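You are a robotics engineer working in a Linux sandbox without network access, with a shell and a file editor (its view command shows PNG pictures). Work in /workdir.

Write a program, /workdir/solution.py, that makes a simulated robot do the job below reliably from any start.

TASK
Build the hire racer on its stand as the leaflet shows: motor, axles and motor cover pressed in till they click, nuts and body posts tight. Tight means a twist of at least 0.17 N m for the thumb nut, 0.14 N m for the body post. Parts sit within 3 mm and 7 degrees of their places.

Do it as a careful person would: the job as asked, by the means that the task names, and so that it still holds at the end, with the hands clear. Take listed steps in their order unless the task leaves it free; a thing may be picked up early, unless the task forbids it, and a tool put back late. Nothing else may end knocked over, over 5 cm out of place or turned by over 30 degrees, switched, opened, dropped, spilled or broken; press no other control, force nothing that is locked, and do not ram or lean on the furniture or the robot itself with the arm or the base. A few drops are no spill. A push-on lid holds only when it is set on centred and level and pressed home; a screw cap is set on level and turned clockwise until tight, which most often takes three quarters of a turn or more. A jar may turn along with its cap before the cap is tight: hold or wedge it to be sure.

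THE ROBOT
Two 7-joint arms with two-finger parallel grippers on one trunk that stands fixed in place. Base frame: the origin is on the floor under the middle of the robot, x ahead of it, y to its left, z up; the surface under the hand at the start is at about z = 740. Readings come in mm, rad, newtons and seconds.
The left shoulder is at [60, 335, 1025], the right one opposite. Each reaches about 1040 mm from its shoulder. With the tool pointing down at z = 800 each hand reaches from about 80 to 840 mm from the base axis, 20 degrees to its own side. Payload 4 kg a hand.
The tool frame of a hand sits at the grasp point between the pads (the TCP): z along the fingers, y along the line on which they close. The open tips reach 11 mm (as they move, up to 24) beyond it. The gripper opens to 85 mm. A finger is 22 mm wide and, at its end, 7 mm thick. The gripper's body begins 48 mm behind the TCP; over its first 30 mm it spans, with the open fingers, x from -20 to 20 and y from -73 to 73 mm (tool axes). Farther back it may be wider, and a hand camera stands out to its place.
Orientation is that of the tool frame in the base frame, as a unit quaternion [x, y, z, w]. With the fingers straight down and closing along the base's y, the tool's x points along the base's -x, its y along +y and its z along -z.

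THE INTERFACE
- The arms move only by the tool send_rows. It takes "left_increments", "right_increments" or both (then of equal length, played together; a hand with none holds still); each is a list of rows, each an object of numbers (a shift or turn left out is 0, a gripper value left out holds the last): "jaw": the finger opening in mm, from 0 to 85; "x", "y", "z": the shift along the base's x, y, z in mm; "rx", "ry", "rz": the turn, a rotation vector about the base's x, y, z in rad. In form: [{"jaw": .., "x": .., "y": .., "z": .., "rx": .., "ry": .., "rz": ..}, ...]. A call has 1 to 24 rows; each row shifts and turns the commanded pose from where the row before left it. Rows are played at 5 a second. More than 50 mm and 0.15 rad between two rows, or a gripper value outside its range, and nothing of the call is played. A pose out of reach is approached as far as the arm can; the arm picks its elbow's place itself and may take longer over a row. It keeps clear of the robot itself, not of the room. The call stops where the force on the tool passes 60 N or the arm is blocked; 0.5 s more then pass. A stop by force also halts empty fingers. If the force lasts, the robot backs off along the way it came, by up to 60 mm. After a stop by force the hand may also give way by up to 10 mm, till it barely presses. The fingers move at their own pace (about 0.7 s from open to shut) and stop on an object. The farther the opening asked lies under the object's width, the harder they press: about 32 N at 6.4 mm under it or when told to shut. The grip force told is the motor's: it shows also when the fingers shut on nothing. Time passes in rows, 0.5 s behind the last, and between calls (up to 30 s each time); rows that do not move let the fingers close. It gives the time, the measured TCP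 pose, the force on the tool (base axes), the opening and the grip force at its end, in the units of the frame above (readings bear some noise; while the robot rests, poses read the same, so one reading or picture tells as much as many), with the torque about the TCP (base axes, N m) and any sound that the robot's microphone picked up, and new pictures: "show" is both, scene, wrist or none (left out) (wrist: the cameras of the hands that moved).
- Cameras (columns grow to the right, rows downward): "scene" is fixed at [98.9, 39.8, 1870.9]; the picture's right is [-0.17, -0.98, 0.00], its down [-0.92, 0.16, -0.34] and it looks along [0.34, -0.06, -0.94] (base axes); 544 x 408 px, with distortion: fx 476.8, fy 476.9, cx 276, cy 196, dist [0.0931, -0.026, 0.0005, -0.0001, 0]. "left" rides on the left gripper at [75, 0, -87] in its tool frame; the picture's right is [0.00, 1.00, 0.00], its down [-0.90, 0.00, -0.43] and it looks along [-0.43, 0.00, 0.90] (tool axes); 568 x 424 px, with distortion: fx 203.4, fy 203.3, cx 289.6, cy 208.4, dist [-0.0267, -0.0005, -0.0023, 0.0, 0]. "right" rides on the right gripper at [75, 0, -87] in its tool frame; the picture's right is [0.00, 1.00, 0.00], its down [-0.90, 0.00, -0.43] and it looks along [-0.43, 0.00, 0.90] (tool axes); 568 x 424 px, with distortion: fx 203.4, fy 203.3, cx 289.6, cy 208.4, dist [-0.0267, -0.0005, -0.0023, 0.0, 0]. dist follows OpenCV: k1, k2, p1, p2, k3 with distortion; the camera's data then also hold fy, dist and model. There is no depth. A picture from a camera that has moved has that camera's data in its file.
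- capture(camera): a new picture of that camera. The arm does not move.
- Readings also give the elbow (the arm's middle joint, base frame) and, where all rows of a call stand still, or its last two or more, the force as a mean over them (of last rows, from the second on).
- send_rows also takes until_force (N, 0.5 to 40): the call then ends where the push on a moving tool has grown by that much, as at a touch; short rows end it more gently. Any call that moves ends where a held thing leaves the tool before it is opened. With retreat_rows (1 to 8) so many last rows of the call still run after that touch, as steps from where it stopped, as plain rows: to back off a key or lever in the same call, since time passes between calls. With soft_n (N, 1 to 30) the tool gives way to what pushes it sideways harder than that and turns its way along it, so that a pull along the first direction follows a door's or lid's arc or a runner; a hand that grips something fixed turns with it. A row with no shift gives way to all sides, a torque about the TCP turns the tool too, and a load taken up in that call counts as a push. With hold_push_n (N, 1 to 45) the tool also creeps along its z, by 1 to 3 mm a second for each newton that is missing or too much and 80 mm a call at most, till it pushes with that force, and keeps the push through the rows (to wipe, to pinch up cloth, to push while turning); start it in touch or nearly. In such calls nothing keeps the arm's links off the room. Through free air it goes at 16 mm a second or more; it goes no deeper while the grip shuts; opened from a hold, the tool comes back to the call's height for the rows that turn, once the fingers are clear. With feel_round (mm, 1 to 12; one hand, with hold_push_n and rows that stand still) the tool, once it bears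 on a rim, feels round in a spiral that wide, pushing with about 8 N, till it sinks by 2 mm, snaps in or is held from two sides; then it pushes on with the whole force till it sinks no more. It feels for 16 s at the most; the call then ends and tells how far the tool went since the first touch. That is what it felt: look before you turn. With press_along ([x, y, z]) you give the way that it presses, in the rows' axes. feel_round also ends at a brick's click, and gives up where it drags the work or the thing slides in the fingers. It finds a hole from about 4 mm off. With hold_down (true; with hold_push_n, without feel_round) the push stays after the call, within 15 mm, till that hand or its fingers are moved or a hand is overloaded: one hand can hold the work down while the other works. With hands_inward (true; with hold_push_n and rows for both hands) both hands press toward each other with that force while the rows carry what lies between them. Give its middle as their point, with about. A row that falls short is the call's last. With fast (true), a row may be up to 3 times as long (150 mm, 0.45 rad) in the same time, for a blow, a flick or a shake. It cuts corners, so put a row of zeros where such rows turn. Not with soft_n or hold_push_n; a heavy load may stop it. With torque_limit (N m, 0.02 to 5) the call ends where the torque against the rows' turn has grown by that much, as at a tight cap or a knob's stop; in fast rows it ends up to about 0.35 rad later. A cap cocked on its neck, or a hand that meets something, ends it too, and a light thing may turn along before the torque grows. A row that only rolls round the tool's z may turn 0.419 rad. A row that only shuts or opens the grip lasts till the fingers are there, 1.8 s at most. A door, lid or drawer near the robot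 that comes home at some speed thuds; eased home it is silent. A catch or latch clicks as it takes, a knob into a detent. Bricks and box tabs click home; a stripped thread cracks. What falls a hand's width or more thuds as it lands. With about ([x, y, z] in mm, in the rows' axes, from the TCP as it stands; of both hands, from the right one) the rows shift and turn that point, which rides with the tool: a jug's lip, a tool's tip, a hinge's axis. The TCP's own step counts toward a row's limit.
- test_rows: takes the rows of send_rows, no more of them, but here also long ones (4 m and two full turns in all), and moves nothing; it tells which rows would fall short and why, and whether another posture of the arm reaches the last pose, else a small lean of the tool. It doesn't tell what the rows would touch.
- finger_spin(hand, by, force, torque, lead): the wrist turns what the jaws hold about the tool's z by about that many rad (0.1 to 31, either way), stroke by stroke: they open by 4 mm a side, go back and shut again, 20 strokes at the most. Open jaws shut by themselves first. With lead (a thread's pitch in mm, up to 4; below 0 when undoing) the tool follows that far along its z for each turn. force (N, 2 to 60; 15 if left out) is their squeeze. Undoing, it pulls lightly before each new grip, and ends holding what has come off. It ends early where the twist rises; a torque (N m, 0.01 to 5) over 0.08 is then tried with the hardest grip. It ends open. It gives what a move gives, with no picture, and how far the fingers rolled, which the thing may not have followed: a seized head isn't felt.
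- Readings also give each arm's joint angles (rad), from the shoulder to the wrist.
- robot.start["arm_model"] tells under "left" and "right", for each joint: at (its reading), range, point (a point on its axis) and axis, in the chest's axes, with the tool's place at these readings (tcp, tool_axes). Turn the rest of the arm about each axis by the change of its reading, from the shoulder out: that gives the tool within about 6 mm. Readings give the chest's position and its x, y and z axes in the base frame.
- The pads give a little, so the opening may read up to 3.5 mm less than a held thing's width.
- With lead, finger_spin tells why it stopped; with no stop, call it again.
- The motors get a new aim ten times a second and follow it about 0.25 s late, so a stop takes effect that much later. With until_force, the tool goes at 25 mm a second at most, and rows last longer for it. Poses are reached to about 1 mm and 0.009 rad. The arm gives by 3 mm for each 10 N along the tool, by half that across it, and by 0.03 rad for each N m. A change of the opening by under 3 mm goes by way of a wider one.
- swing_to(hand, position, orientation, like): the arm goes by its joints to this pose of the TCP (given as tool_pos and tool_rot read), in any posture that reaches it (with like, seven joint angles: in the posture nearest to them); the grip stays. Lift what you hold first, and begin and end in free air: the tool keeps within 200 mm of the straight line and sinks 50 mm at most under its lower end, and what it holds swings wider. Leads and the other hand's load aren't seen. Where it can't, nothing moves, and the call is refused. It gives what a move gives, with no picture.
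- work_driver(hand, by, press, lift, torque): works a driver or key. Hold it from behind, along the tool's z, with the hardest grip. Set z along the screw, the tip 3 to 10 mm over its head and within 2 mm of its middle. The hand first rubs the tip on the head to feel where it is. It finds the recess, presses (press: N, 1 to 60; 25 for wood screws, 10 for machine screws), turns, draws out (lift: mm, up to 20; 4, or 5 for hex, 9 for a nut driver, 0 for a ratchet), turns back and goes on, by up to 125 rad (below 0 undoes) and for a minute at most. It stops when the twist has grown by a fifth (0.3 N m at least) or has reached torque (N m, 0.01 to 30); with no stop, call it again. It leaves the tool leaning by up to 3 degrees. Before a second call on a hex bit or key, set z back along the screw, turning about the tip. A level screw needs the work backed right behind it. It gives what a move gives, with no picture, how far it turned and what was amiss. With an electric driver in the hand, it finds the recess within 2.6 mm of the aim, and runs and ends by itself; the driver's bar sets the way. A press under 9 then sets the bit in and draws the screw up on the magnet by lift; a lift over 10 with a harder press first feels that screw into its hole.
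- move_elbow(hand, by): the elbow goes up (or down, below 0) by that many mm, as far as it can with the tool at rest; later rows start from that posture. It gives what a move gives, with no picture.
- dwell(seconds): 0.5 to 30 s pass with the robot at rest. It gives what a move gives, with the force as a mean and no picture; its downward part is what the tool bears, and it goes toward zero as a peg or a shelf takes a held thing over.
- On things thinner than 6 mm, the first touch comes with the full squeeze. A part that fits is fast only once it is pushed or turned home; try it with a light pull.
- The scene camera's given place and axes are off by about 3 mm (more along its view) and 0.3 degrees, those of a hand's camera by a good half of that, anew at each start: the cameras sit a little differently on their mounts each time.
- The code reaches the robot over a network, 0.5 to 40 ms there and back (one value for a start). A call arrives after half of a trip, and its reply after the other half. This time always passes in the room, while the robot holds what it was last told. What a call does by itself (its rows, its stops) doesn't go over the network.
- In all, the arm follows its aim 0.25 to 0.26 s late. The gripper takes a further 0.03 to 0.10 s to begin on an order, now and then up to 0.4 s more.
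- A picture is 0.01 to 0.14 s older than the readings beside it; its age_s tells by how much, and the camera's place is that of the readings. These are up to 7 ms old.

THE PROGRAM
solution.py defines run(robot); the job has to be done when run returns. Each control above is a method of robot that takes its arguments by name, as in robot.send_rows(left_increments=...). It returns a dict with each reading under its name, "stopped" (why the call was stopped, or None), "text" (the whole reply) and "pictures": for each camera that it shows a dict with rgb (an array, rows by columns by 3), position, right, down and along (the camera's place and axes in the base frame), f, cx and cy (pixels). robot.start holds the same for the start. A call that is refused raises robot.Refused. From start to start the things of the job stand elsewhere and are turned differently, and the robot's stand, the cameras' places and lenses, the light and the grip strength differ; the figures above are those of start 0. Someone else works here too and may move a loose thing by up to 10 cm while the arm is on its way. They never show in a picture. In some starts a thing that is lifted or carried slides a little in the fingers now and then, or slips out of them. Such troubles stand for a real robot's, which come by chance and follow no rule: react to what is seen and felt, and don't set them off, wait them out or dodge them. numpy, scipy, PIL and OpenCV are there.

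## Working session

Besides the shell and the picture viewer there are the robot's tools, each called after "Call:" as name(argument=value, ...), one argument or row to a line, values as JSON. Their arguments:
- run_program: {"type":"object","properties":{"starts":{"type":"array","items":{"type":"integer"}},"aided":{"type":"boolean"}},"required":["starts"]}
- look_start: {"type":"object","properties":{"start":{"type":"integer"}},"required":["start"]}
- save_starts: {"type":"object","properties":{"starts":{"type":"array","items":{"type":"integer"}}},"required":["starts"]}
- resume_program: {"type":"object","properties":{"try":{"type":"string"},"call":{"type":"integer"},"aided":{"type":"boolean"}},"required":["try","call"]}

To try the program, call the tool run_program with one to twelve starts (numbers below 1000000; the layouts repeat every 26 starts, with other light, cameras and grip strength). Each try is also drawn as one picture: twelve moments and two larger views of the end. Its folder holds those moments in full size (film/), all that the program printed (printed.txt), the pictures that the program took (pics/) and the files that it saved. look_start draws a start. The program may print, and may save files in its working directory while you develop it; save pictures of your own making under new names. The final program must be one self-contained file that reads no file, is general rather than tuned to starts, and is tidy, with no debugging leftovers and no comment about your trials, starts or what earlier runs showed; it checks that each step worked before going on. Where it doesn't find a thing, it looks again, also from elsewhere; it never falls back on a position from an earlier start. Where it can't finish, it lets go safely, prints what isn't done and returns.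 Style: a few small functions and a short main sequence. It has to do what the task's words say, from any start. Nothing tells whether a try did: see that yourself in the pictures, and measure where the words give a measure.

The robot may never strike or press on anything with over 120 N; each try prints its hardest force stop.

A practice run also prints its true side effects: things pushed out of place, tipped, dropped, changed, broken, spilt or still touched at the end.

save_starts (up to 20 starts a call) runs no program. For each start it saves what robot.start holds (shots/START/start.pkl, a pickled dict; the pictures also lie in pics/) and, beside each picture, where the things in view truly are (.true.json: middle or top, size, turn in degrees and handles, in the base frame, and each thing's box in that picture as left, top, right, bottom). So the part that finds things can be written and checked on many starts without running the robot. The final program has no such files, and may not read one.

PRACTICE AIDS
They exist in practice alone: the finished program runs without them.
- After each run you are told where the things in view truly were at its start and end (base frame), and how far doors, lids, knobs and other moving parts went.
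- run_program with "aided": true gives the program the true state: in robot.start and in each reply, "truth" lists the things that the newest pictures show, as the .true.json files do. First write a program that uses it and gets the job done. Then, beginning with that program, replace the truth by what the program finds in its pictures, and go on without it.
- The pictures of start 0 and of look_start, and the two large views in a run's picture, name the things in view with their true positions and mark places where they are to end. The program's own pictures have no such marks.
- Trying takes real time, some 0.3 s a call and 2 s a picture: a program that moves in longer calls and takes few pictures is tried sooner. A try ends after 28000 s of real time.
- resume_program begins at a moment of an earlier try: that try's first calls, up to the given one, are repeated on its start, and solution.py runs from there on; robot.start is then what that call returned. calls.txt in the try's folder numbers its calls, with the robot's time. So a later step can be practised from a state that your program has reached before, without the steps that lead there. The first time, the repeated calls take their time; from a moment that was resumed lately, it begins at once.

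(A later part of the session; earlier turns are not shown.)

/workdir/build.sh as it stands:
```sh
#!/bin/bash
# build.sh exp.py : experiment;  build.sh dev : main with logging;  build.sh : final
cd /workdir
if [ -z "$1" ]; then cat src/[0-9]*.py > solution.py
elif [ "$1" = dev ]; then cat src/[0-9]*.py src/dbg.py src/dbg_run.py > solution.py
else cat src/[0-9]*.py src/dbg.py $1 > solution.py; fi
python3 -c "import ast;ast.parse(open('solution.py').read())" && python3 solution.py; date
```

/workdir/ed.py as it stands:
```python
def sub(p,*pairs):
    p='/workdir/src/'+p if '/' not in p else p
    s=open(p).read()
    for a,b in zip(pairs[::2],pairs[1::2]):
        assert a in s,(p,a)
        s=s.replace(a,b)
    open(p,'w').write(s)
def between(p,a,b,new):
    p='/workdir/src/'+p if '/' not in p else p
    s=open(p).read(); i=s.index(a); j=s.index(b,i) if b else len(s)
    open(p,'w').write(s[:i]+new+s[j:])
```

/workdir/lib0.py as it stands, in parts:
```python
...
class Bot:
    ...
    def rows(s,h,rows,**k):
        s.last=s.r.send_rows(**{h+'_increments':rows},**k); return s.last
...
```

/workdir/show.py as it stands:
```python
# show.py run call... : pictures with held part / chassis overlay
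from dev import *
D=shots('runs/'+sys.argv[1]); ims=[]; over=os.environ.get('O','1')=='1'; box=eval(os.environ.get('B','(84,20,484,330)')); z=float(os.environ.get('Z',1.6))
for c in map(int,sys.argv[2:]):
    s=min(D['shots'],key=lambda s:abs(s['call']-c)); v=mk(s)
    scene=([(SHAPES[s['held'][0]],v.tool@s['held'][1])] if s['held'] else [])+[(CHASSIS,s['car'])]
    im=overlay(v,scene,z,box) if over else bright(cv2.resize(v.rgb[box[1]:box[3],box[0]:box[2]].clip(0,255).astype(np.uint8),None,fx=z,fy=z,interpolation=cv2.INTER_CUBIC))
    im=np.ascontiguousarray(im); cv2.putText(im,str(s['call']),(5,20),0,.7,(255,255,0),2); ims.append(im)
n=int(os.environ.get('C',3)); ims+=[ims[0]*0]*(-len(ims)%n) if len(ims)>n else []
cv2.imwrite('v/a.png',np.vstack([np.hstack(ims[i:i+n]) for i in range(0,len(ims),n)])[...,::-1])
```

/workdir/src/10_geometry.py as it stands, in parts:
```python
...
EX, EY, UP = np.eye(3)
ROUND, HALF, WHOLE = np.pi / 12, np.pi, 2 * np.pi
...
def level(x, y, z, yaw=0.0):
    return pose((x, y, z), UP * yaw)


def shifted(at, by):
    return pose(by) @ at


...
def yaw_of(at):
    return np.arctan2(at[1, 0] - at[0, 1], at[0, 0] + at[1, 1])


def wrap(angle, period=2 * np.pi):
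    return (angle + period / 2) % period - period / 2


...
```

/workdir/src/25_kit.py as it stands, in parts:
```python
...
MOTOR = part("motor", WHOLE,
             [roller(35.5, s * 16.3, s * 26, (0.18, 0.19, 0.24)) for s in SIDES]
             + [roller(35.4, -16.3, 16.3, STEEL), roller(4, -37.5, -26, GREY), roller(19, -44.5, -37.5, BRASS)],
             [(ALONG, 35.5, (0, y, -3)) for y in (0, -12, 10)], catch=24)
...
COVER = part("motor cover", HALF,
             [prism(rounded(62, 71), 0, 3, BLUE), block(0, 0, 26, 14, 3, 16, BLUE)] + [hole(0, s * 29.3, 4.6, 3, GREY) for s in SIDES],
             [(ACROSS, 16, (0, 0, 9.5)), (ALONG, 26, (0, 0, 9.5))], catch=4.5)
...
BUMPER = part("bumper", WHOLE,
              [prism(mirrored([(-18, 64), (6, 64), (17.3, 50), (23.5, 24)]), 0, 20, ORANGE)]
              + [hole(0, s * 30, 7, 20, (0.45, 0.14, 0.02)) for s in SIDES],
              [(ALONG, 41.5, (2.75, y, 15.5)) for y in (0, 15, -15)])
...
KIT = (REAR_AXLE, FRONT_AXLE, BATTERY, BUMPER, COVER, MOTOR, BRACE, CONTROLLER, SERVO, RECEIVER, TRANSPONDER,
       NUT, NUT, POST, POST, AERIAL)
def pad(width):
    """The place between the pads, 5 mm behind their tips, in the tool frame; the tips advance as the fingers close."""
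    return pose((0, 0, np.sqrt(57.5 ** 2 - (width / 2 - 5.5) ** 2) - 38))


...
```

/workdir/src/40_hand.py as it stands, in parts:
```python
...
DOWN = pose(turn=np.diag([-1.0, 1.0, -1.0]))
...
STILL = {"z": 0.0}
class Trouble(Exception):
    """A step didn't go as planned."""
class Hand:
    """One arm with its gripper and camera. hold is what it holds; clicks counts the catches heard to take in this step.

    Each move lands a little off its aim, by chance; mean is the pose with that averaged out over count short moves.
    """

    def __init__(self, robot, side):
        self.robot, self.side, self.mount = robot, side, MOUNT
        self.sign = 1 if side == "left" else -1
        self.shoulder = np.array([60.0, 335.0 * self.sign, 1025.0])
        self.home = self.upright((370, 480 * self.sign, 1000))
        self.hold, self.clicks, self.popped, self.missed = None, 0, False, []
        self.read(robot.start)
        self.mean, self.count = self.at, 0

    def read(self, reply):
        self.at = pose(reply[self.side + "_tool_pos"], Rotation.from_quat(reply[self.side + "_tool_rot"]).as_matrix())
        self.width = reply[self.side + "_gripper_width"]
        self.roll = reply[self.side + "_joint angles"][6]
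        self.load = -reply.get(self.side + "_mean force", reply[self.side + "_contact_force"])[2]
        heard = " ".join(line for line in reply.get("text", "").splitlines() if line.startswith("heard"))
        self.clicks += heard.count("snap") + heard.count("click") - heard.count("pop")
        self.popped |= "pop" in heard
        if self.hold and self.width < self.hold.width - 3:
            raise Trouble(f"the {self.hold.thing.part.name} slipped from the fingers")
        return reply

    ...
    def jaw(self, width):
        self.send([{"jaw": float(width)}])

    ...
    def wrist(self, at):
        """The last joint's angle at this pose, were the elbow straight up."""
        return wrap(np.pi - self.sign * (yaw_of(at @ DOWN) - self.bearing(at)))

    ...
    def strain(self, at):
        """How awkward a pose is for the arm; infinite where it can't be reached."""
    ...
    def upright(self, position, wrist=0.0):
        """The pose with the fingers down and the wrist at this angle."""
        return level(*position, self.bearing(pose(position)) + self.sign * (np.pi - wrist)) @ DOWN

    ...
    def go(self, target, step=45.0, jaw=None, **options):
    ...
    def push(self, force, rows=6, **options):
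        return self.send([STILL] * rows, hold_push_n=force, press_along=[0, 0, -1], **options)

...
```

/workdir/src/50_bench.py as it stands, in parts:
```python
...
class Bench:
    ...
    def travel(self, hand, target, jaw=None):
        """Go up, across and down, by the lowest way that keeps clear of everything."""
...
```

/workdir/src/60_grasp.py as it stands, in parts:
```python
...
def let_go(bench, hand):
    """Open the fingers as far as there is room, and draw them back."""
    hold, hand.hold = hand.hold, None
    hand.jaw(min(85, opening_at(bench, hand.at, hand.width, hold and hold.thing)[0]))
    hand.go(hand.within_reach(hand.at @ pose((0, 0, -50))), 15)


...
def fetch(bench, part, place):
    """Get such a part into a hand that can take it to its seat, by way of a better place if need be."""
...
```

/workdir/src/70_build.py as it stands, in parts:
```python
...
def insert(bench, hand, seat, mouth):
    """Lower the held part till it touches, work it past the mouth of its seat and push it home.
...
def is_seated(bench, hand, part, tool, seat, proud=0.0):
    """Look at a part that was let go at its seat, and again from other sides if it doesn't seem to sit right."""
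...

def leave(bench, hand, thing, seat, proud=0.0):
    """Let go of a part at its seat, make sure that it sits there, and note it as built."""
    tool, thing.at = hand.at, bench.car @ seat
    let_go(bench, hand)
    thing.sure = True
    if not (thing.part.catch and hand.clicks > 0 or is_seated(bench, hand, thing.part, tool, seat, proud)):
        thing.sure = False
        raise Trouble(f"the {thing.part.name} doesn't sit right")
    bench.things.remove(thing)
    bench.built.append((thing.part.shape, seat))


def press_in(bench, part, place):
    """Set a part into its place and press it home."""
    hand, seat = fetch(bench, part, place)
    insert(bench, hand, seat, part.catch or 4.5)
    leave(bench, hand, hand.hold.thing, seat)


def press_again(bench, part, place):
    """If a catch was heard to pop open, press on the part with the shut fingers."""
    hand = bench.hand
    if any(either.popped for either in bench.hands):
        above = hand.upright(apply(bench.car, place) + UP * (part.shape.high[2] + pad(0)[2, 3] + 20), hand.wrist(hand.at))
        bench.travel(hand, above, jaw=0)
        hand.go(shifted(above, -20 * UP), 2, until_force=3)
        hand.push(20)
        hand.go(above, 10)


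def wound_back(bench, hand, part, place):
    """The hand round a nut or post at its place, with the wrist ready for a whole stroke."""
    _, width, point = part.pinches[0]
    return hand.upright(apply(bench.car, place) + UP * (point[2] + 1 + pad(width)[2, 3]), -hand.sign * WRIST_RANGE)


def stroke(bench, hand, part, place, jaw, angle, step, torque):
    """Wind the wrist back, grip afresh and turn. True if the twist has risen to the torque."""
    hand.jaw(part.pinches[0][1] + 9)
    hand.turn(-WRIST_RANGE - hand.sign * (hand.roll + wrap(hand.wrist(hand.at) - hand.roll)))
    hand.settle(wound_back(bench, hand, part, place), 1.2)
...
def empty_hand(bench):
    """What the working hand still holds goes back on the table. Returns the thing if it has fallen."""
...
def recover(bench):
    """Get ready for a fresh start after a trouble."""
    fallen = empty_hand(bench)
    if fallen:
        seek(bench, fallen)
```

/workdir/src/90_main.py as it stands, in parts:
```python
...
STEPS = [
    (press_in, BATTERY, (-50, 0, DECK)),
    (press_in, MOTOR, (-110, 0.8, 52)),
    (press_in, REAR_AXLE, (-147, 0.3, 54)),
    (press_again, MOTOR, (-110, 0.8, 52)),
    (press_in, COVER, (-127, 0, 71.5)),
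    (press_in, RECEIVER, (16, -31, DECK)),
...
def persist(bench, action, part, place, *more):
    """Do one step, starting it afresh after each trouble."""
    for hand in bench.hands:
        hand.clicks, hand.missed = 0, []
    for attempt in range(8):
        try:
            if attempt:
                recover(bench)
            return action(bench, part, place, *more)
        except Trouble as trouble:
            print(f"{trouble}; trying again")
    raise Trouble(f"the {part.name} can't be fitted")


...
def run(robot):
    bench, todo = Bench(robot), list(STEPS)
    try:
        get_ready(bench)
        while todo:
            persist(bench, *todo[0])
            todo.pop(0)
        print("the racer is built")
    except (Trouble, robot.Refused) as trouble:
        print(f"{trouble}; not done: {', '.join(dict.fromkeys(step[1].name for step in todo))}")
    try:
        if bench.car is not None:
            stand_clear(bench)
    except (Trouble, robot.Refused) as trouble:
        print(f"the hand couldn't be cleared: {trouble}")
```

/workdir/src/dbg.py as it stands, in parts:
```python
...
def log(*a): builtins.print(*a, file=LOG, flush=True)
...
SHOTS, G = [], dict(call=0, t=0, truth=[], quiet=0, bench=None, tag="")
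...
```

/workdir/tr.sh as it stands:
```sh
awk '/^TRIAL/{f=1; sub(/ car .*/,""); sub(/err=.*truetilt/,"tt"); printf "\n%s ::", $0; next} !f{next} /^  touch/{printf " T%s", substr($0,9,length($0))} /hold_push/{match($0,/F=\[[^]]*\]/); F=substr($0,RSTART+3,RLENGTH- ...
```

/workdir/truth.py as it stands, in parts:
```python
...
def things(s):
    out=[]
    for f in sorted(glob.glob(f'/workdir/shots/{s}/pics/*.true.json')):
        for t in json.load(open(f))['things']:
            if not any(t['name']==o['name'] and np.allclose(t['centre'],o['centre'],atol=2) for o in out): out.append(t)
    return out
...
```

```bash
cd /workdir; for r in 021_start117 021_start118 021_start121 023_start146 023_start145 023_start154 023_start126; do echo "$r: "; awk '/^STEP/{f=($4=="bumper")} f' runs/$r/log.txt | grep -A2 "hold_push_n.: 6}" | grep "^    \." | sed 's/ M=\[[^]]*\]//; s/ q7=[^ ]*//; s/^ *\.* *//; s/  */ /g' | cut -c1-150; done; python3 show.py 023_start126 654 666 638
```

```text
021_start117: 
559 t=913 l 6r [0 0 0.0 0] {'hold_push_n': 6} -> [469.7 151.3 806.3 -179.9 0.2] F=[-2.2 0.3 6.5] w=42.1 g=22.0 
560 t=914 l 1r [0 0 0 0] [46.5] -> [469.7 152.4 805.8 -179.9 0.3] F=[0.4 2.1 -0.2] w=46.1 g=0.1 
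561 t=916 l 4r [0.1 0.9 49.5 -0.0] -> [469.2 152.4 853.3 -179.9 0.1] F=[-0.4 0.2 0.8] w=47.3 g=0.1 
021_start118: 
622 t=1042 l 6r [0 0 0.0 0] {'hold_push_n': 6} -> [620.7 50.3 806.6 179.5 0.5] F=[-1.4 2.2 6.5] w=41.9 g=21.3 
623 t=1044 l 1r [0 0 0 0] [46.3] -> [620.9 51.7 805.9 179.5 0.3] F=[0.8 1.2 -1.2] w=45.2 g=0.0 
624 t=1045 l 4r [0.1 0.2 50.0 0.0] -> [620.8 51.5 852.6 179.5 0.3] F=[-0.3 -0.5 -0.6] w=45.9 g=0.0 
021_start121: 
627 t=1164 l 6r [0 0 0.0 0] {'hold_push_n': 6} -> [471.4 250.4 805.8 178.9 1.1] F=[-0.4 0.7 4.3] w=41.9 g=23.3 
628 t=1166 l 1r [0 0 0 0] [46.3] -> [471.3 251.5 805.2 179.0 1.5] F=[0.1 3.0 -1.5] w=45.2 g=0.1 
629 t=1168 l 4r [-0.1 -0.2 49.4 0.0] -> [471.6 250.3 852.5 179.0 1.6] F=[-0.9 -0.6 0.0] w=45.9 g=0.0 
023_start146: 
586 t=898 l 6r [0 0 0.0 0] {'hold_push_n': 6} -> [421.4 50.6 805.3 179.4 0.2] F=[-0.8 0.7 7.8] w=42.0 g=36.7 
587 t=899 l 1r [0 0 0 0] [46.4] -> [420.7 52.3 804.9 179.5 0.1] F=[-0.9 2.6 -1.0] w=46.4 g=0.0 
588 t=900 l 4r [-0.0 -0.1 50.0 0.0] -> [421.4 50.7 853.4 179.5 0.2] F=[-0.7 -0.1 0.0] w=46.9 g=0.0 
023_start145: 
632 t=958 l 6r [0 0 0.0 0] {'hold_push_n': 6} -> [520.3 200.8 805.7 179.5 0.3] F=[-1.5 1.1 6.2] w=42.0 g=25.3 
633 t=959 l 1r [0 0 0 0] [46.4] -> [520.0 202.1 805.4 179.5 0.2] F=[-0.5 2.0 -1.3] w=46.6 g=0.0 
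634 t=960 l 4r [-0.4 1.4 49.7 -0.0] -> [518.6 203.4 853.4 179.5 0.3] F=[0.0 -0.6 -0.2] w=47.0 g=0.0 
023_start154: 
653 t=1016 l 6r [0 0 0.0 0] {'hold_push_n': 6} -> [568.8 200.5 805.7 179.9 0.3] F=[-1.8 -0.7 5.6] w=42.0 g=35.9 
654 t=1017 l 1r [0 0 0 0] [46.4] -> [568.8 202.2 805.4 180.0 0.2] F=[0.1 2.9 -1.1] w=46.4 g=0.0 
655 t=1018 l 4r [-0.2 0.0 50.0 0.0] -> [567.6 201.4 852.5 179.9 0.3] F=[0.8 0.2 0.3] w=46.9 g=0.0 
023_start126: 
661 t=959 l 6r [0 0 0.0 0] {'hold_push_n': 6} -> [419.3 100.9 806.2 179.2 0.4] F=[-0.4 1.2 4.6] w=42.2 g=40.5 
662 t=961 l 1r [0 0 0 0] [46.6] -> [419.1 101.8 806.1 179.1 0.2] F=[-0.1 2.2 -1.0] w=46.6 g=0.1 heard: pop
663 t=962 l 4r [-0.4 0.9 49.9 -0.0] -> [417.7 101.2 853.4 179.1 0.3] F=[-1.0 0.4 -0.8] w=46.8 g=0.1 
```

View /workdir/v/a.png

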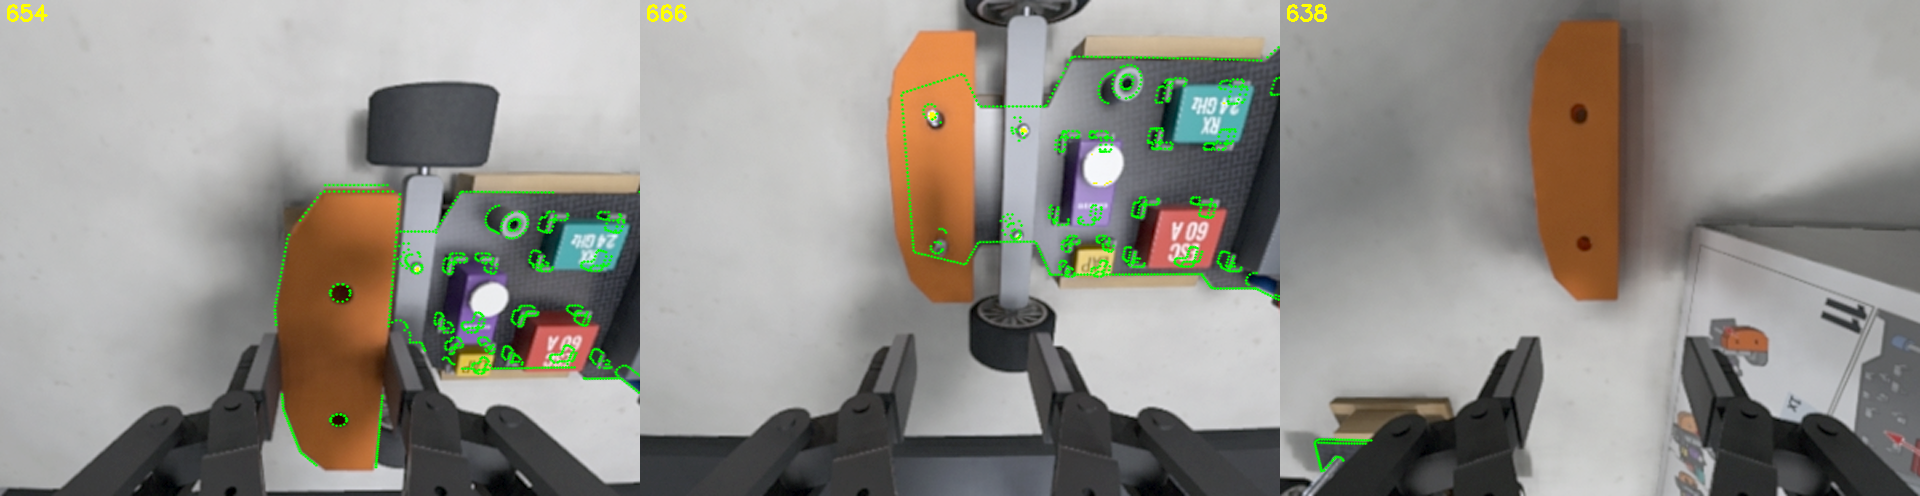

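```bash
cd /workdir; python3 - <<'E'
from ed import *
sub('40_hand.py',
'hold is what it holds; clicks counts the catches heard to take in this step.','hold is what it holds; clicks counts the catches newly heard to take, less those that popped.',
'self.hold, self.clicks, self.popped, self.missed = None, 0, False, []','self.hold, self.clicks, self.missed = None, 0, []',
'''        self.popped |= "pop" in heard
''','',
'''        if self.hold and self.width < self.hold.width - 3:
''','''        if self.hold and self.width < self.hold.width - 3:
            self.mean, self.count = self.at, 0
''')
between('70_build.py','def leave(','def wound_back(','''def leave(bench, hand, thing, seat, proud=0.0):
    """Let go of a part at its seat, make sure that it sits there, and note it as built."""
    tool, thing.at = hand.at, bench.car @ seat
    if thing.part is BUMPER:  # or the finger behind it would open against the front axle
        hand.go(shifted(tool, 2 * bench.car[:3, 0]))
    let_go(bench, hand)
    thing.sure = True
    if not (thing.part.catch and hand.clicks > 0 or is_seated(bench, hand, thing.part, tool, seat, proud)):
        thing.sure = False
        raise Trouble(f"the {thing.part.name} doesn't sit right")
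    hand.clicks -= bool(thing.part.catch)
    bench.things.remove(thing)
    bench.built.append((thing.part.shape, seat))


def press_in(bench, part, place):
    """Set a part into its place and press it home."""
    hand, seat = fetch(bench, part, place)
    insert(bench, hand, seat, part.catch or 4.5)
    leave(bench, hand, hand.hold.thing, seat)


def press_on(bench, seat):
    """Press with the shut fingers on the middle of a built part."""
    point = (bench.car @ seat)[:3, 3] + UP * (pad(0)[2, 3] + 40)
    hand = min(bench.hands, key=lambda hand: hand.strain(hand.upright(point)) + (hand is not bench.hand))
    above = hand.upright(point, wrap(hand.wrist(level(*point, yaw_of(bench.car)) @ DOWN), HALF))
    bench.travel(hand, above, jaw=0)
    hand.go(shifted(above, -35 * UP), 2, until_force=3)
    hand.push(20)
    hand.go(above, 10)


def secure_catches(bench):
    """While a click is missing, press on the parts with a catch, the last first, as far as the cover leaves them free."""
    for part, seat in ((part, seat) for shape, seat in bench.built[::-1] for part in KIT if part.shape is shape and part.catch):
        if sum(hand.clicks for hand in bench.hands) < 0:
            press_on(bench, seat)
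        if part is COVER:
            break
    if sum(hand.clicks for hand in bench.hands) < 0:
        print("one catch wasn't heard to take")
    for hand in bench.hands:
        hand.clicks = 0


''')
sub('90_main.py','''    (press_again, MOTOR, (-110, 0.8, 52)),
''','','''        hand.clicks, hand.missed = 0, []
''','''        hand.missed = []
''','''                recover(bench)
''','''                recover(bench)
            secure_catches(bench)
''','''        print("the racer is built")''','''        secure_catches(bench)
        print("the racer is built")''')
E
grep -n "def wrap" -A3 src/10_geometry.py
cat > exp5.py <<'E'

exec(open("/workdir/src/dbg_run.py").read())
TORQUE_TEST = False
import random
RNG, DROPPED = random.Random(), set()
_send = Hand.send
def _dropping(self, rows, **options):
    way = np.hypot(sum(r.get("x", 0) for r in rows), sum(r.get("y", 0) for r in rows))
    if self.hold and way > 70 and not options and G["tag"] not in DROPPED and len(rows) >= 2:
        DROPPED.add(G["tag"]); k = RNG.randrange(min(len(rows), 21)); rows = [dict(r) for r in rows[:k + 3]]
        rows += [dict(STILL) for _ in range(k + 3 - len(rows))]
        rows[k]["jaw"] = float(self.width + 8); rows[k + 2]["jaw"] = 0.0
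        log(f"INJECT {self.hold.thing.part.name} row {k} of way {way:.0f}")
        stopped = _send(self, rows)
        self.jaw(0)
        return stopped
    return _send(self, rows, **options)
Hand.send = _dropping
STEPS[:] = [s[:3] + (1,) if s[0] is start_thread else s for s in STEPS if s[0] is not tighten]
_leave = leave
def leave(bench, hand, thing, seat, proud=0.0):
    if thing.part is BUMPER and bench.car[1, 3] > 0:
        hold, hand.hold = hand.hold, None; log("POPPING"); hand.jaw(hand.width + 9); hand.jaw(0); hand.hold = hold
    _leave(bench, hand, thing, seat, proud)
_persist2 = persist
def persist(bench, *a):
    RNG.seed(int(bench.car[0, 3] * 100) + len(DROPPED))
    try: _persist2(bench, *a)
    except Trouble as t:
        log(f"GAVE UP {t}")
        try: empty_hand(bench)
        except Trouble: bench.hand.hold = None
E
./build.sh exp5.py
```

```text
74:def wrap(angle, period=2 * np.pi):
75-    return (angle + period / 2) % period - period / 2
76-
77-
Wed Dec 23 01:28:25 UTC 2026
```

Call:
run_program(
  starts=[142,155,134,137],
  aided=true,
)

```text
start 142: the program ran to its end; ended at 3374 s after 1724 calls; force stops 0; side effects: none; picture: runs/024_start142/film.png
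truly, at the start (base frame, mm): short battery middle [599.0, 336.0, 752.0], turned -170.0 degrees; steering servo middle [522.0, 341.0, 756.0], turned 68.0 degrees; speed controller middle [429.0, 135.0, 750.0], turned 81.0 degrees; radio receiver middle [670.0, 481.0, 748.0], turned -169.0 degrees; lap transponder middle [515.0, 45.0, 747.0], turned -169.0 degrees; battery brace middle [549.0, -216.0, 747.0], turned 77.0 degrees; foam bumper middle [786.0, 286.0, 750.0], turned -154.0 degrees; aerial tube middle [709.0, -293.0, 803.0], turned -90.0 degrees; electric motor middle [615.0, -337.0, 758.0], turned -64.0 degrees; rear axle middle [564.0, -437.0, 768.0], turned -89.0 degrees; front axle middle [447.0, -169.0, 766.0], turned 5.0 degrees; motor cover middle [839.0, -430.0, 748.0], turned 119.0 degrees; thumb nut middle [755.0, -307.0, 747.0], turned 168.0 degrees; thumb nut middle [578.0, -541.0, 747.0], turned -23.0 degrees; body post middle [824.0, -327.0, 771.0], turned 128.0 degrees; body post middle [762.0, -415.0, 771.0], turned -121.0 degrees
truly, at the end (base frame, mm): short battery middle [584.0, 185.0, 763.0], turned -46.0 degrees; steering servo middle [625.0, 230.0, 750.0], turned -145.0 degrees; speed controller middle [575.0, -34.0, 787.0], turned 89.0 degrees; radio receiver middle [635.0, -35.0, 782.0], turned -91.0 degrees; lap transponder middle [562.0, 12.0, 785.0], turned -91.0 degrees; battery brace middle [564.0, -271.0, 747.0], turned 99.0 degrees; foam bumper middle [786.0, 286.0, 750.0], turned -154.0 degrees; aerial tube middle [674.0, -49.0, 777.0], turned -156.0 degrees; electric motor middle [613.0, -160.0, 793.0], turned 71.0 degrees; rear axle middle [603.0, -197.0, 797.0], turned -90.0 degrees; front axle middle [457.0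, -228.0, 766.0], turned 12.0 degrees; motor cover middle [605.0, -177.0, 822.0], turned 90.0 degrees; thumb nut middle [755.0, -307.0, 747.0], turned 168.0 degrees; thumb nut middle [578.0, -541.0, 747.0], turned -23.0 degrees; body post middle [741.0, -259.0, 750.0], turned 44.0 degrees; body post middle [762.0, -415.0, 771.0], turned -121.0 degrees
way down; trying again
the fingers met something on their way down; trying again
the fingers met something on their way down; trying again
the fingers met something on their way down; trying again
the fingers met something on their way down; trying again
the fingers met something on their way down; trying again
the fingers met something on their way down; trying again
the fingers met something on their way down; trying again
the fingers met something on their way down; trying again
the fingers missed the front axle; trying again
the fingers missed the front axle; trying again
the fingers missed the front axle; trying again
the fingers missed the front axle; trying again
the fingers missed the front axle; trying again
the fingers missed the front axle; trying again
the fingers missed the front axle; trying again
the fingers missed the front axle; trying again
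there is no way to take the battery; trying again
there is no way to take the battery; trying again
there is no way to take the battery; trying again
there is no way to take the battery; trying again
there is no way to take the battery; trying again
there is no way to take the battery; trying again
there is no way to take the battery; trying again
there is no way to take the battery; trying again
there is no way to take the battery; trying again
there is no way to take the battery; trying again
there is no way to take the battery; trying again
there is no way to take the battery; trying again
there is no way to take the battery; trying again
there is no way to take the battery; trying again
there is no way to take the battery; trying again
there is no way to take the battery; trying again
the body post slipped from the fingers; trying again
there is no way to take the body post; trying again
there is no way to take the body post; trying again
there is no way to take the body post; trying again
there is no way to take the body post; trying again
there is no way to take the body post; trying again
there is no way to take the body post; trying again
there is no way to take the body post; trying again
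the aerial slipped from the fingers; trying again
there is no way to take the aerial; trying again
there is no way to take the aerial; trying again
there is no way to take the aerial; trying again
there is no way to take the aerial; trying again
there is no way to take the aerial; trying again
there is no way to take the aerial; trying again
there is no way to take the aerial; trying again
the racer is built

start 155: the program ran to its end; ended at 3548 s after 1965 calls; force stops 0; side effects: pc servo on the floor; picture: runs/024_start155/film.png
truly, at the start (base frame, mm): short battery middle [642.0, 393.0, 752.0], turned 128.0 degrees; steering servo middle [354.0, 300.0, 756.0], turned 26.0 degrees; speed controller middle [598.0, 553.0, 750.0], turned 157.0 degrees; radio receiver middle [427.0, 354.0, 748.0], turned 47.0 degrees; lap transponder middle [422.0, -6.0, 747.0], turned 101.0 degrees; battery brace middle [469.0, 248.0, 747.0], turned 55.0 degrees; foam bumper middle [440.0, 530.0, 750.0], turned -87.0 degrees; aerial tube middle [634.0, -135.0, 803.0], turned -88.0 degrees; electric motor middle [528.0, -244.0, 758.0], turned -66.0 degrees; rear axle middle [455.0, -353.0, 768.0], turned -93.0 degrees; front axle middle [340.0, -61.0, 766.0], turned -3.0 degrees; motor cover middle [646.0, -34.0, 748.0], turned -100.0 degrees; thumb nut middle [332.0, -427.0, 747.0], turned 61.0 degrees; thumb nut middle [713.0, -158.0, 747.0], turned -39.0 degrees; body post middle [412.0, -109.0, 771.0], turned 91.0 degrees; body post middle [726.0, -292.0, 771.0], turned 13.0 degrees
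truly, at the end (base frame, mm): short battery middle [621.0, 351.0, 763.0], turned 19.0 degrees; speed controller middle [492.0, 67.0, 783.0], turned -90.0 degrees; radio receiver middle [552.0, 66.0, 781.0], turned 90.0 degrees; lap transponder middle [478.0, 113.0, 780.0], turned -90.0 degrees; battery brace middle [428.0, -60.0, 769.0], turned 52.0 degrees; foam bumper middle [508.0, 247.0, 762.0], turned -177.0 degrees; aerial tube middle [618.0, 26.0, 761.0], turned -79.0 degrees; electric motor middle [529.0, -60.0, 792.0], turned 90.0 degrees; rear axle middle [520.0, -97.0, 794.0], turned -90.0 degrees; front axle middle [521.0, 158.0, 792.0], turned 90.0 degrees; motor cover middle [520.0, -77.0, 820.0], turned -90.0 degrees; thumb nut middle [461.0, 0.0, 812.0], turned 175.0 degrees; thumb nut middle [580.0, 1.0, 803.0], turned -54.0 degrees; body post middle [551.0, 198.0, 826.0], turned 86.0 degrees; body post middle [726.0, -292.0, 771.0], turned 13.0 degrees; pan car chassis middle [520.0, 51.0, 794.0], turned -90.0 degrees
pped from the fingers; trying again
the speed controller slipped from the fingers; trying again
the transponder slipped from the fingers; trying again
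the servo slipped from the fingers; trying again
the servo wasn't found; trying again
there is no way to take the servo; trying again
there is no way to take the servo; trying again
the servo wasn't found; trying again
the servo wasn't found; trying again
the servo wasn't found; trying again
the servo wasn't found; trying again
the battery brace slipped from the fingers; trying again
there is no way to take the battery brace; trying again
there is no way to take the battery brace; trying again
there is no way to take the battery brace; trying again
the fingers met something on their way down; trying again
the fingers met something on their way down; trying again
there is no way to take the battery brace; trying again
there is no way to take the battery brace; trying again
the thumb nut slipped from the fingers; trying again
the thumb nut slipped from the fingers; trying again
the front axle slipped from the fingers; trying again
the bumper slipped from the fingers; trying again
there is no way to take the bumper; trying again
there is no way to take the bumper; trying again
there is no way to take the bumper; trying again
there is no way to take the bumper; trying again
there is no way to take the bumper; trying again
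there is no way to take the bumper; trying again
there is no way to take the bumper; trying again
there is no way to take the bumper; trying again
there is no way to take the bumper; trying again
there is no way to take the bumper; trying again
there is no way to take the bumper; trying again
there is no way to take the bumper; trying again
there is no way to take the bumper; trying again
there is no way to take the bumper; trying again
there is no way to take the bumper; trying again
there is no way to take the bumper; trying again
there is no way to take the bumper; trying again
the body post slipped from the fingers; trying again
the fingers met something on their way down; trying again
the aerial slipped from the fingers; trying again
there is no way to take the aerial; trying again
there is no way to take the aerial; trying again
there is no way to take the aerial; trying again
there is no way to take the aerial; trying again
there is no way to take the aerial; trying again
there is no way to take the aerial; trying again
there is no way to take the aerial; trying again
the racer is built

start 134: the program ran to its end; ended at 4449 s after 2193 calls; force stops 0; side effects: none; picture: runs/024_start134/film.png
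truly, at the start (base frame, mm): short battery middle [514.0, 417.0, 752.0], turned 21.0 degrees; steering servo middle [658.0, 497.0, 756.0], turned -90.0 degrees; speed controller middle [450.0, 311.0, 750.0], turned -103.0 degrees; radio receiver middle [657.0, 251.0, 748.0], turned -10.0 degrees; lap transponder middle [366.0, 198.0, 747.0], turned 13.0 degrees; battery brace middle [435.0, 198.0, 747.0], turned 101.0 degrees; foam bumper middle [810.0, 364.0, 750.0], turned -24.0 degrees; aerial tube middle [673.0, -235.0, 803.0], turned -95.0 degrees; electric motor middle [455.0, -246.0, 758.0], turned -121.0 degrees; rear axle middle [508.0, -336.0, 768.0], turned -90.0 degrees; front axle middle [448.0, -2.0, 766.0], turned 0.0 degrees; motor cover middle [652.0, -21.0, 748.0], turned -174.0 degrees; thumb nut middle [433.0, -150.0, 747.0], turned -103.0 degrees; thumb nut middle [743.0, -345.0, 747.0], turned -138.0 degrees; body post middle [631.0, -442.0, 771.0], turned -25.0 degrees; body post middle [645.0, -162.0, 771.0], turned 78.0 degrees
truly, at the end (base frame, mm): short battery middle [576.0, 28.0, 792.0], turned 22.0 degrees; steering servo middle [586.0, 265.0, 756.0], turned 80.0 degrees; speed controller middle [525.0, 300.0, 750.0], turned -91.0 degrees; radio receiver middle [606.0, 64.0, 786.0], turned -63.0 degrees; lap transponder middle [527.0, 112.0, 781.0], turned 90.0 degrees; battery brace middle [571.0, 0.0, 808.0], turned 180.0 degrees; foam bumper middle [570.0, 202.0, 783.0], turned -180.0 degrees; aerial tube middle [645.0, -45.0, 743.0], turned 3.0 degrees; electric motor middle [574.0, -99.0, 797.0], turned -112.0 degrees; rear axle middle [508.0, -336.0, 768.0], turned -90.0 degrees; front axle middle [570.0, 158.0,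 792.0], turned 90.0 degrees; motor cover middle [694.0, -95.0, 748.0], turned 6.0 degrees; thumb nut middle [630.0, 0.0, 812.0], turned 50.0 degrees; thumb nut middle [511.0, 0.0, 812.0], turned -76.0 degrees; body post middle [540.0, 198.0, 826.0], turned -146.0 degrees; body post middle [600.0, 198.0, 826.0], turned -66.0 degrees
 trying again
there is no way to take the front axle; trying again
there is no way to take the motor; trying again
the motor cover slipped from the fingers; trying again
the fingers missed the motor cover; trying again
the fingers missed the motor cover; trying again
the fingers missed the motor cover; trying again
the motor cover couldn't be fetched; trying again
the motor cover couldn't be fetched; trying again
the motor cover couldn't be fetched; trying again
the receiver slipped from the fingers; trying again
there is no way to take the battery; trying again
there is no way to take the battery; trying again
there is no way to take the battery; trying again
the battery slipped from the fingers; trying again
there is no way to take the battery; trying again
there is no way to take the battery; trying again
the speed controller has shifted in the fingers; trying again
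the speed controller has shifted in the fingers; trying again
there is no way to take the motor; trying again
the transponder slipped from the fingers; trying again
the servo slipped from the fingers; trying again
there is no way to take the servo; trying again
there is no way to take the servo; trying again
there is no way to take the servo; trying again
there is no way to take the servo; trying again
there is no way to take the servo; trying again
there is no way to take the servo; trying again
there is no way to take the servo; trying again
there is no way to take the motor; trying again
the battery brace slipped from the fingers; trying again
the thumb nut slipped from the fingers; trying again
the thumb nut slipped from the fingers; trying again
there is no way to take the servo; trying again
there is no way to take the servo; trying again
there is no way to take the servo; trying again
there is no way to take the servo; trying again
there is no way to take the servo; trying again
the servo slipped from the fingers; trying again
the bumper slipped from the fingers; trying again
the body post slipped from the fingers; trying again
the body post slipped from the fingers; trying again
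the aerial slipped from the fingers; trying again
there is no way to take the aerial; trying again
there is no way to take the aerial; trying again
there is no way to take the aerial; trying again
there is no way to take the aerial; trying again
there is no way to take the aerial; trying again
there is no way to take the aerial; trying again
there is no way to take the aerial; trying again
the racer is built

start 137: the program ran to its end; ended at 6305 s after 4034 calls; force stops 58, the hardest at 74 N; side effects: none; picture: runs/024_start137/film.png
truly, at the start (base frame, mm): short battery middle [811.0, 187.0, 752.0], turned -170.0 degrees; steering servo middle [644.0, 192.0, 756.0], turned -18.0 degrees; speed controller middle [444.0, 85.0, 750.0], turned 4.0 degrees; radio receiver middle [551.0, 255.0, 748.0], turned -151.0 degrees; lap transponder middle [723.0, 15.0, 747.0], turned -12.0 degrees; battery brace middle [379.0, 146.0, 747.0], turned 75.0 degrees; foam bumper middle [498.0, 381.0, 750.0], turned -34.0 degrees; aerial tube middle [668.0, -334.0, 803.0], turned -93.0 degrees; electric motor middle [523.0, -342.0, 758.0], turned -61.0 degrees; rear axle middle [495.0, -436.0, 768.0], turned -93.0 degrees; front axle middle [392.0, -168.0, 766.0], turned -1.0 degrees; motor cover middle [494.0, -217.0, 748.0], turned 0.0 degrees; thumb nut middle [770.0, -376.0, 747.0], turned -87.0 degrees; thumb nut middle [732.0, -84.0, 747.0], turned 126.0 degrees; body post middle [690.0, -217.0, 771.0], turned 9.0 degrees; body post middle [753.0, -434.0, 771.0], turned -105.0 degrees
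truly, at the end (base frame, mm): short battery middle [556.0, -60.0, 788.0], turned 89.0 degrees; steering servo middle [559.0, 57.0, 795.0], turned -92.0 degrees; speed controller middle [529.0, 6.0, 787.0], turned 89.0 degrees; radio receiver middle [589.0, 4.0, 783.0], turned -91.0 degrees; lap transponder middle [647.0, 23.0, 747.0], turned 77.0 degrees; battery brace middle [630.0, -116.0, 779.0], turned 103.0 degrees; foam bumper middle [572.0, 123.0, 797.0], turned -178.0 degrees; aerial tube middle [667.0, -114.0, 743.0], turned -174.0 degrees; electric motor middle [566.0, -90.0, 817.0], turned 86.0 degrees; rear axle middle [499.0, -377.0, 768.0], turned -91.0 degrees; front axle middle [445.0, 156.0, 766.0], turned 135.0 degrees; motor cover middle [556.0, -138.0, 823.0], turned 89.0 degrees; thumb nut middle [498.0, -59.0, 817.0], turned -54.0 degrees; thumb nut middle [617.0, -62.0, 812.0], turned 81.0 degrees; body post middle [690.0, -217.0, 771.0], turned 9.0 degrees; body post middle [753.0, -434.0, 771.0], turned -105.0 degrees
o way to take the transponder; trying again
there is no way to take the transponder; trying again
there is no way to take the transponder; trying again
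there is no way to take the transponder; trying again
there is no way to take the transponder; trying again
there is no way to take the transponder; trying again
there is no way to take the transponder; trying again
the servo slipped from the fingers; trying again
the battery brace slipped from the fingers; trying again
the thumb nut slipped from the fingers; trying again
the thumb nut slipped from the fingers; trying again
the front axle slipped from the fingers; trying again
the front axle slipped from the fingers; trying again
the front axle won't go in; trying again
the front axle won't go in; trying again
the front axle won't go in; trying again
the front axle won't go in; trying again
the front axle won't go in; trying again
the front axle won't go in; trying again
the bumper slipped from the fingers; trying again
the bumper won't go in; trying again
the bumper won't go in; trying again
the bumper slipped from the fingers; trying again
there is no way to take the bumper; trying again
there is no way to take the bumper; trying again
there is no way to take the bumper; trying again
there is no way to take the bumper; trying again
there is no way to take the bumper; trying again
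there is no way to take the bumper; trying again
there is no way to take the bumper; trying again
there is no way to take the bumper; trying again
there is no way to take the bumper; trying again
there is no way to take the bumper; trying again
there is no way to take the bumper; trying again
there is no way to take the bumper; trying again
there is no way to take the bumper; trying again
there is no way to take the bumper; trying again
there is no way to take the bumper; trying again
there is no way to take the bumper; trying again
there is no way to take the bumper; trying again
there is no way to take the bumper; trying again
there is no way to take the bumper; trying again
there is no way to take the bumper; trying again
the aerial slipped from the fingers; trying again
there is no way to take the aerial; trying again
there is no way to take the aerial; trying again
there is no way to take the aerial; trying again
there is no way to take the aerial; trying again
there is no way to take the aerial; trying again
there is no way to take the aerial; trying again
there is no way to take the aerial; trying again
the racer is built
```

```bash
cd /workdir; for r in 142 155 134 137; do echo "== $r"; awk '/^STEP/{ if (s) print s; s=$2" "$4" "$5":"; n=0; k=0} /^INJECT/{inj=1} /^  seek/{ if (n++<1) {sub(/.*: /,""); s=s" | "$0}} /^TROUBLE/{k++} /^GAVE/{s=s" GAVEUP"} /^POPPING/{s=s" POPPING"} /heard: pop/{s=s" pop"} /heard: snap/{s=s" snap"} END{print s}' runs/024_start$r/log.txt | cut -c1-170; done
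```

```text
== 142
0 battery t=94: | battery [582.1 182.6 740.8 4.0 -13.5 27.0] err=[-4.4 -3.9 -10.4] yaw 0.1 truetilt 90 GAVEUP
1 motor t=370: | motor [600.0 -259.4 757.9 0.0 0.0 108.3] err=[-0.2 -0.5 -0.1] yaw -179.7 truetilt 96 snap
2 rear axle: | battery brace [562.9 -252.3 740.0 0.0 0.0 0.1] err=[-0.1 -0.3 0.0] yaw 0.1 truetilt 0 snap
3 motor cover: | motor cover [695.6 -415.0 750.1 -15.1 -6.8 135.4] err=[-0.2 -0.1 -0.1] yaw 1.1 truetilt 12 snap
4 receiver t=640: | receiver [659.1 470.3 740.0 0.0 0.0 10.6] err=[0.1 -0.7 -0.4] yaw -0.4 truetilt 0
5 speed controller: | speed controller [509.9 -20.2 740.0 0.0 0.0 22.3] err=[-0.1 -0.2 -0.4] yaw 0.3 truetilt 0
6 transponder t=772:
7 servo t=803: | servo [634.1 225.1 750.0 -112.7 26.3 112.7] err=[-5.2 2.2 0.0] yaw 118.7 truetilt 90 GAVEUP
8 battery brace: pop | battery brace [566.0 -282.0 754.0 16.3 -179.3 -0.0] err=[2.0 -10.0 0.0] yaw 16.6 truetilt 180 GAVEUP
9 thumb nut: GAVEUP
10 thumb nut: GAVEUP
11 front axle: | front axle [454.0 -227.7 765.6 0.0 0.0 12.6] err=[-0.0 0.3 -0.4] yaw -0.4 truetilt 78 GAVEUP
12 bumper t=1796: | battery [592.1 187.7 751.7 -0.1 -0.5 27.0] err=[7.9 2.7 0.8] yaw 73.0 truetilt 90 GAVEUP
13 body post: | battery [591.9 186.4 746.2 -2.5 1.7 26.5] err=[8.1 1.9 -4.6] yaw 72.6 truetilt 90 GAVEUP
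14 body post: | body post [764.4 -279.1 749.8 -103.7 38.4 103.7] err=[-0.1 0.1 -0.2] yaw 0.0 truetilt 92 GAVEUP
15 aerial t=2973: | aerial [683.3 -101.9 743.1 -84.3 58.2 84.3] err=[-10.2 -1.5 -33.9] yaw 0.0 truetilt 89 GAVEUP
== 155
0 battery t=92: | battery [614.0 360.5 763.5 45.6 81.4 -45.6] err=[0.4 -0.9 0.5] yaw 87.5 truetilt 90 GAVEUP
1 motor t=327: | motor [500.4 -149.5 757.9 0.0 0.0 107.3] err=[0.2 0.3 -0.1] yaw -179.7 truetilt 175 snap
2 rear axle: | body post [371.2 -9.3 748.1 -10.1 70.9 0.9] err=[-0.7 0.1 -0.1] yaw 0.0 truetilt 72 snap
3 motor cover: | motor cover [637.7 -34.8 740.0 0.0 0.0 78.6] err=[-0.3 0.2 0.0] yaw 0.6 truetilt 0 snap
4 receiver t=604: | receiver [522.7 112.5 775.8 -18.6 -15.8 87.7] err=[-0.1 -0.2 -2.1] yaw -0.1 truetilt 20
5 speed controller: | speed controller [524.5 345.6 756.0 79.3 -50.5 -50.5] err=[0.8 -0.4 0.0] yaw 0.0 truetilt 90
6 transponder t=802: | transponder [415.2 83.6 740.0 0.0 0.0 13.9] err=[0.2 -0.4 0.1] yaw -2.1 truetilt 0
7 servo t=896: | servo [484.6 -86.4 744.3 5.5 -1.6 0.5] err=[-77.8 -47.0 750.2] yaw 16.5 truetilt 90 GAVEUP
8 battery brace: | battery brace [345.3 -65.6 750.5 8.2 -174.1 17.4] err=[-87.2 -10.0 -26.3] yaw -8.4 truetilt 27 GAVEUP
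9 thumb nut: | thumb nut [403.8 -333.4 740.0 0.0 0.0 0.0] err=[-0.2 0.6 0.0] yaw 0.0 truetilt 0
10 thumb nut: | thumb nut [708.7 -160.1 740.0 0.0 0.0 0.0] err=[-0.3 0.9 0.0] yaw 0.0 truetilt 180
11 front axle: | front axle [449.0 102.3 786.4 -10.0 -8.1 72.2] err=[1.0 1.3 -3.6] yaw 2.4 truetilt 17 snap
12 bumper t=2402: | bumper [507.7 252.3 770.0 96.6 101.4 -41.8] err=[-0.0 -0.2 -0.9] yaw -179.5 truetilt 44 GAVEUP
13 body post: | bumper [507.8 243.6 751.2 -0.8 -0.3 93.1] err=[-0.4 -0.6 -0.8] yaw 0.1 truetilt 44 GAVEUP
14 body post: | bumper [508.0 240.7 747.4 -6.3 6.2 92.9] err=[-0.2 -2.2 -5.0] yaw 0.1 truetilt 44
15 aerial t=3138: | aerial [470.5 -1.0 743.1 95.3 48.0 -95.3] err=[-180.3 -71.1 -17.9] yaw 0.0 truetilt 70 GAVEUP
== 134
0 battery t=89: | battery [476.8 26.5 745.9 0.1 3.4 -0.0] err=[-85.5 -9.6 -34.9] yaw -83.0 truetilt 0 GAVEUP
1 motor t=454: | motor [639.3 182.6 788.7 -0.9 0.6 -100.5] err=[63.2 279.3 -18.2] yaw 153.5 truetilt 64 GAVEUP
2 rear axle: | front axle [448.0 -2.1 765.7 0.1 -8.6 -0.0] err=[-0.0 -0.1 -0.3] yaw -0.0 truetilt 8 GAVEUP
3 motor cover: | motor [565.1 185.8 760.9 -7.0 0.8 -6.3] err=[-2.9 271.7 -45.0] yaw -112.3 truetilt 64 GAVEUP
4 receiver t=2058: | receiver [656.4 198.8 740.0 0.0 0.0 57.9] err=[0.4 -0.2 -0.4] yaw -0.1 truetilt 180
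5 speed controller: | battery [476.4 21.5 745.1 -5.5 -6.1 -178.5] err=[-57.9 -2.6 -35.8] yaw -72.7 truetilt 9 GAVEUP
6 transponder t=2587: | motor [565.3 -46.3 762.8 15.0 8.1 79.6] err=[5.1 48.2 -45.7] yaw -24.9 truetilt 63
7 servo t=2735: | servo [589.2 158.0 744.3 9.9 -1.3 -19.7] err=[18.3 -7.6 -38.9] yaw -111.8 truetilt 54 GAVEUP
8 battery brace: | motor [434.8 -117.0 757.9 0.0 0.0 179.6] err=[-134.2 -11.7 -48.1] yaw 74.6 truetilt 63
9 thumb nut: | thumb nut [728.6 -343.6 740.0 0.0 0.0 0.0] err=[0.6 0.4 0.0] yaw 0.0 truetilt 0
10 thumb nut: | thumb nut [445.3 -158.2 740.0 0.0 0.0 0.0] err=[0.3 0.8 0.0] yaw 0.0 truetilt 0
11 front axle: | servo [588.3 166.2 740.0 0.0 0.0 103.7] err=[17.3 3.2 -43.0] yaw 12.7 truetilt 54 snap
12 bumper t=3635: | bumper [667.9 328.9 740.0 -0.0 -0.0 -132.4] err=[0.1 -0.1 0.0] yaw -0.4 truetilt 0 POPPING
13 body post: | body post [569.1 -236.5 740.0 0.0 0.0 0.0] err=[0.1 0.5 0.0] yaw 0.0 truetilt 0
14 body post: | body post [493.9 -217.6 749.8 -54.6 77.5 54.6] err=[0.3 0.6 -0.2] yaw 0.0 truetilt 92
15 aerial t=4046: | aerial [649.1 -98.4 743.2 -72.3 67.7 72.6] err=[0.1 1.4 0.1] yaw 0.0 truetilt 90 GAVEUP
== 137
0 battery t=93: | battery [776.9 233.5 740.0 0.0 0.0 152.6] err=[-0.1 -0.5 0.1] yaw -0.4 truetilt 0
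1 motor t=216: | motor [618.8 -408.7 789.8 -1.7 -0.4 83.8] err=[49.9 -210.7 -24.0] yaw 3.8 truetilt 37 GAVEUP
2 rear axle: | motor cover [491.4 -221.3 740.0 0.0 0.0 -0.1] err=[0.4 -0.3 0.0] yaw -0.1 truetilt 0 GAVEUP
3 motor cover: | motor cover [521.4 -294.3 740.0 0.0 0.0 -4.3] err=[0.4 -0.3 0.0] yaw -0.3 truetilt 0
4 receiver t=2310: | motor [623.7 -334.4 773.8 4.3 -1.2 -92.4] err=[33.5 -201.0 -39.8] yaw 18.6 truetilt 125
5 speed controller: | speed controller [443.1 17.5 740.0 0.0 0.0 14.7] err=[0.1 -0.5 -0.4] yaw -0.3 truetilt 0
6 transponder t=2510: | transponder [634.6 -20.8 748.3 -7.2 1.8 97.7] err=[11.1 -13.1 -25.6] yaw -2.1 truetilt 5 GAVEUP
7 servo t=2836: | transponder [626.2 -7.5 773.7 3.1 -20.9 96.2] err=[1.9 -2.4 -0.5] yaw -2.9 truetilt 5
8 battery brace: | battery brace [430.7 11.6 740.0 0.0 0.0 6.2] err=[0.7 -0.4 0.0] yaw 0.2 truetilt 0
9 thumb nut: | thumb nut [740.7 -351.9 740.0 0.0 0.0 0.0] err=[0.7 0.1 0.0] yaw 0.0 truetilt 0
10 thumb nut: | thumb nut [656.3 -279.5 740.0 0.0 0.0 0.0] err=[0.3 0.5 0.0] yaw 0.0 truetilt 180
11 front axle: | front axle [398.7 -165.1 765.6 0.0 0.0 -1.4] err=[0.7 -0.1 -0.4] yaw -0.4 truetilt 22 snap pop GAVEUP
12 bumper t=4603: | bumper [557.3 175.9 740.0 0.0 0.0 124.2] err=[0.7 -0.8 0.0] yaw 0.2 truetilt 0 GAVEUP
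13 body post: | bumper [572.0 132.7 799.7 67.6 72.1 -68.9] err=[0.3 -0.3 -0.1] yaw 178.0 truetilt 89 GAVEUP
14 body post: | bumper [572.9 112.6 799.6 -69.2 69.2 72.6] err=[0.4 -0.3 0.0] yaw 1.9 truetilt 89 GAVEUP
15 aerial t=5907: | aerial [673.6 -168.0 743.4 -74.4 66.4 74.1] err=[0.2 0.7 0.1] yaw 0.0 truetilt 90 GAVEUP
```

```bash
cd /workdir; for f in runs/01[5-9]*/log.txt runs/02[0-3]*/log.txt; do grep -q "slipped" $f || continue; echo "== $f"; grep -B2 -A22 "TROUBLE.*slipped" $f | grep -E "held thing left|TROUBLE.*slipped|^  seek|thud" | sed 's/ M=\[[^]]*\]//; s/ q7=[^ ]*//; s/^ *\.* *//; s/  */ /g; s/ F=\[[^]]*\]//; s/; the commanded.*//' | cut -c1-170; done; ls -d runs/01[5-9]* runs/02[0-3]* | wc -l; for f in runs/016*/log.txt runs/018*/log.txt runs/02[13]*/log.txt; do echo -n "$(grep -c '^  pick_up' $f) "; done
```

```text
== runs/018_start65/log.txt
437 t=546 l 2r [-0.9 -0.6 69.8 0.0] -> [548.9 226.3 857.2 -179.4 0.5] w=0.0 g=17.6 stopped in row 2 (left hand): the held thing left the tool
TROUBLE t=546 call 437: the servo slipped from the fingers
seek (0.8s): servo [548.0 223.8 740.0 0.0 0.0 90.0] err=[0.0 -0.2 0.0] yaw 0.0 truetilt 0
795 t=1215 r 24r [8.2 337.3 1.0 3.23] -> [427.1 -323.6 868.9 132.4 0.6] w=0.0 g=17.2 heard: thud | stopped in row 13 (right hand): the held thing left the tool
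TROUBLE t=1215 call 795: the body post slipped from the fingers
== runs/018_start66/log.txt
230 t=317 r 10r [31.5 413.8 -1.7 0.79] -> [539.4 16.1 865.9 168.3 0.3] w=0.0 g=23.6 heard: thud | stopped in row 9 (right hand): the held thing left the tool
TROUBLE t=317 call 230: the body post slipped from the fingers
== runs/020_start73/log.txt
== runs/023_start145/log.txt
246 t=353 l 2r [0.5 -1.1 70.3 0.0] -> [608.3 474.6 872.6 -104.9 0.2] w=0.0 g=19.9 stopped in row 2 (left hand): the held thing left the tool
TROUBLE t=353 call 246: the speed controller slipped from the fingers
seek (0.5s): speed controller [564.0 504.0 740.0 0.0 0.0 126.1] err=[0.0 0.0 -0.4] yaw 0.1 truetilt 0
== runs/023_start154/log.txt
331 t=467 l 12r [-55.4 -417.6 0.8 -1.49] -> [568.7 125.6 877.6 -178.7 0.3] w=0.0 g=29.2 heard: thud | stopped in row 12 (left hand): the held thing left the tool
TROUBLE t=467 call 331: the servo slipped from the fingers
seek (0.9s): servo [588.8 266.3 740.0 0.0 0.0 119.6] err=[-0.2 -0.7 0.0] yaw -0.4 truetilt 0
41
17 21 18 9 26 18 21 6 17 18 18 19 22 
```

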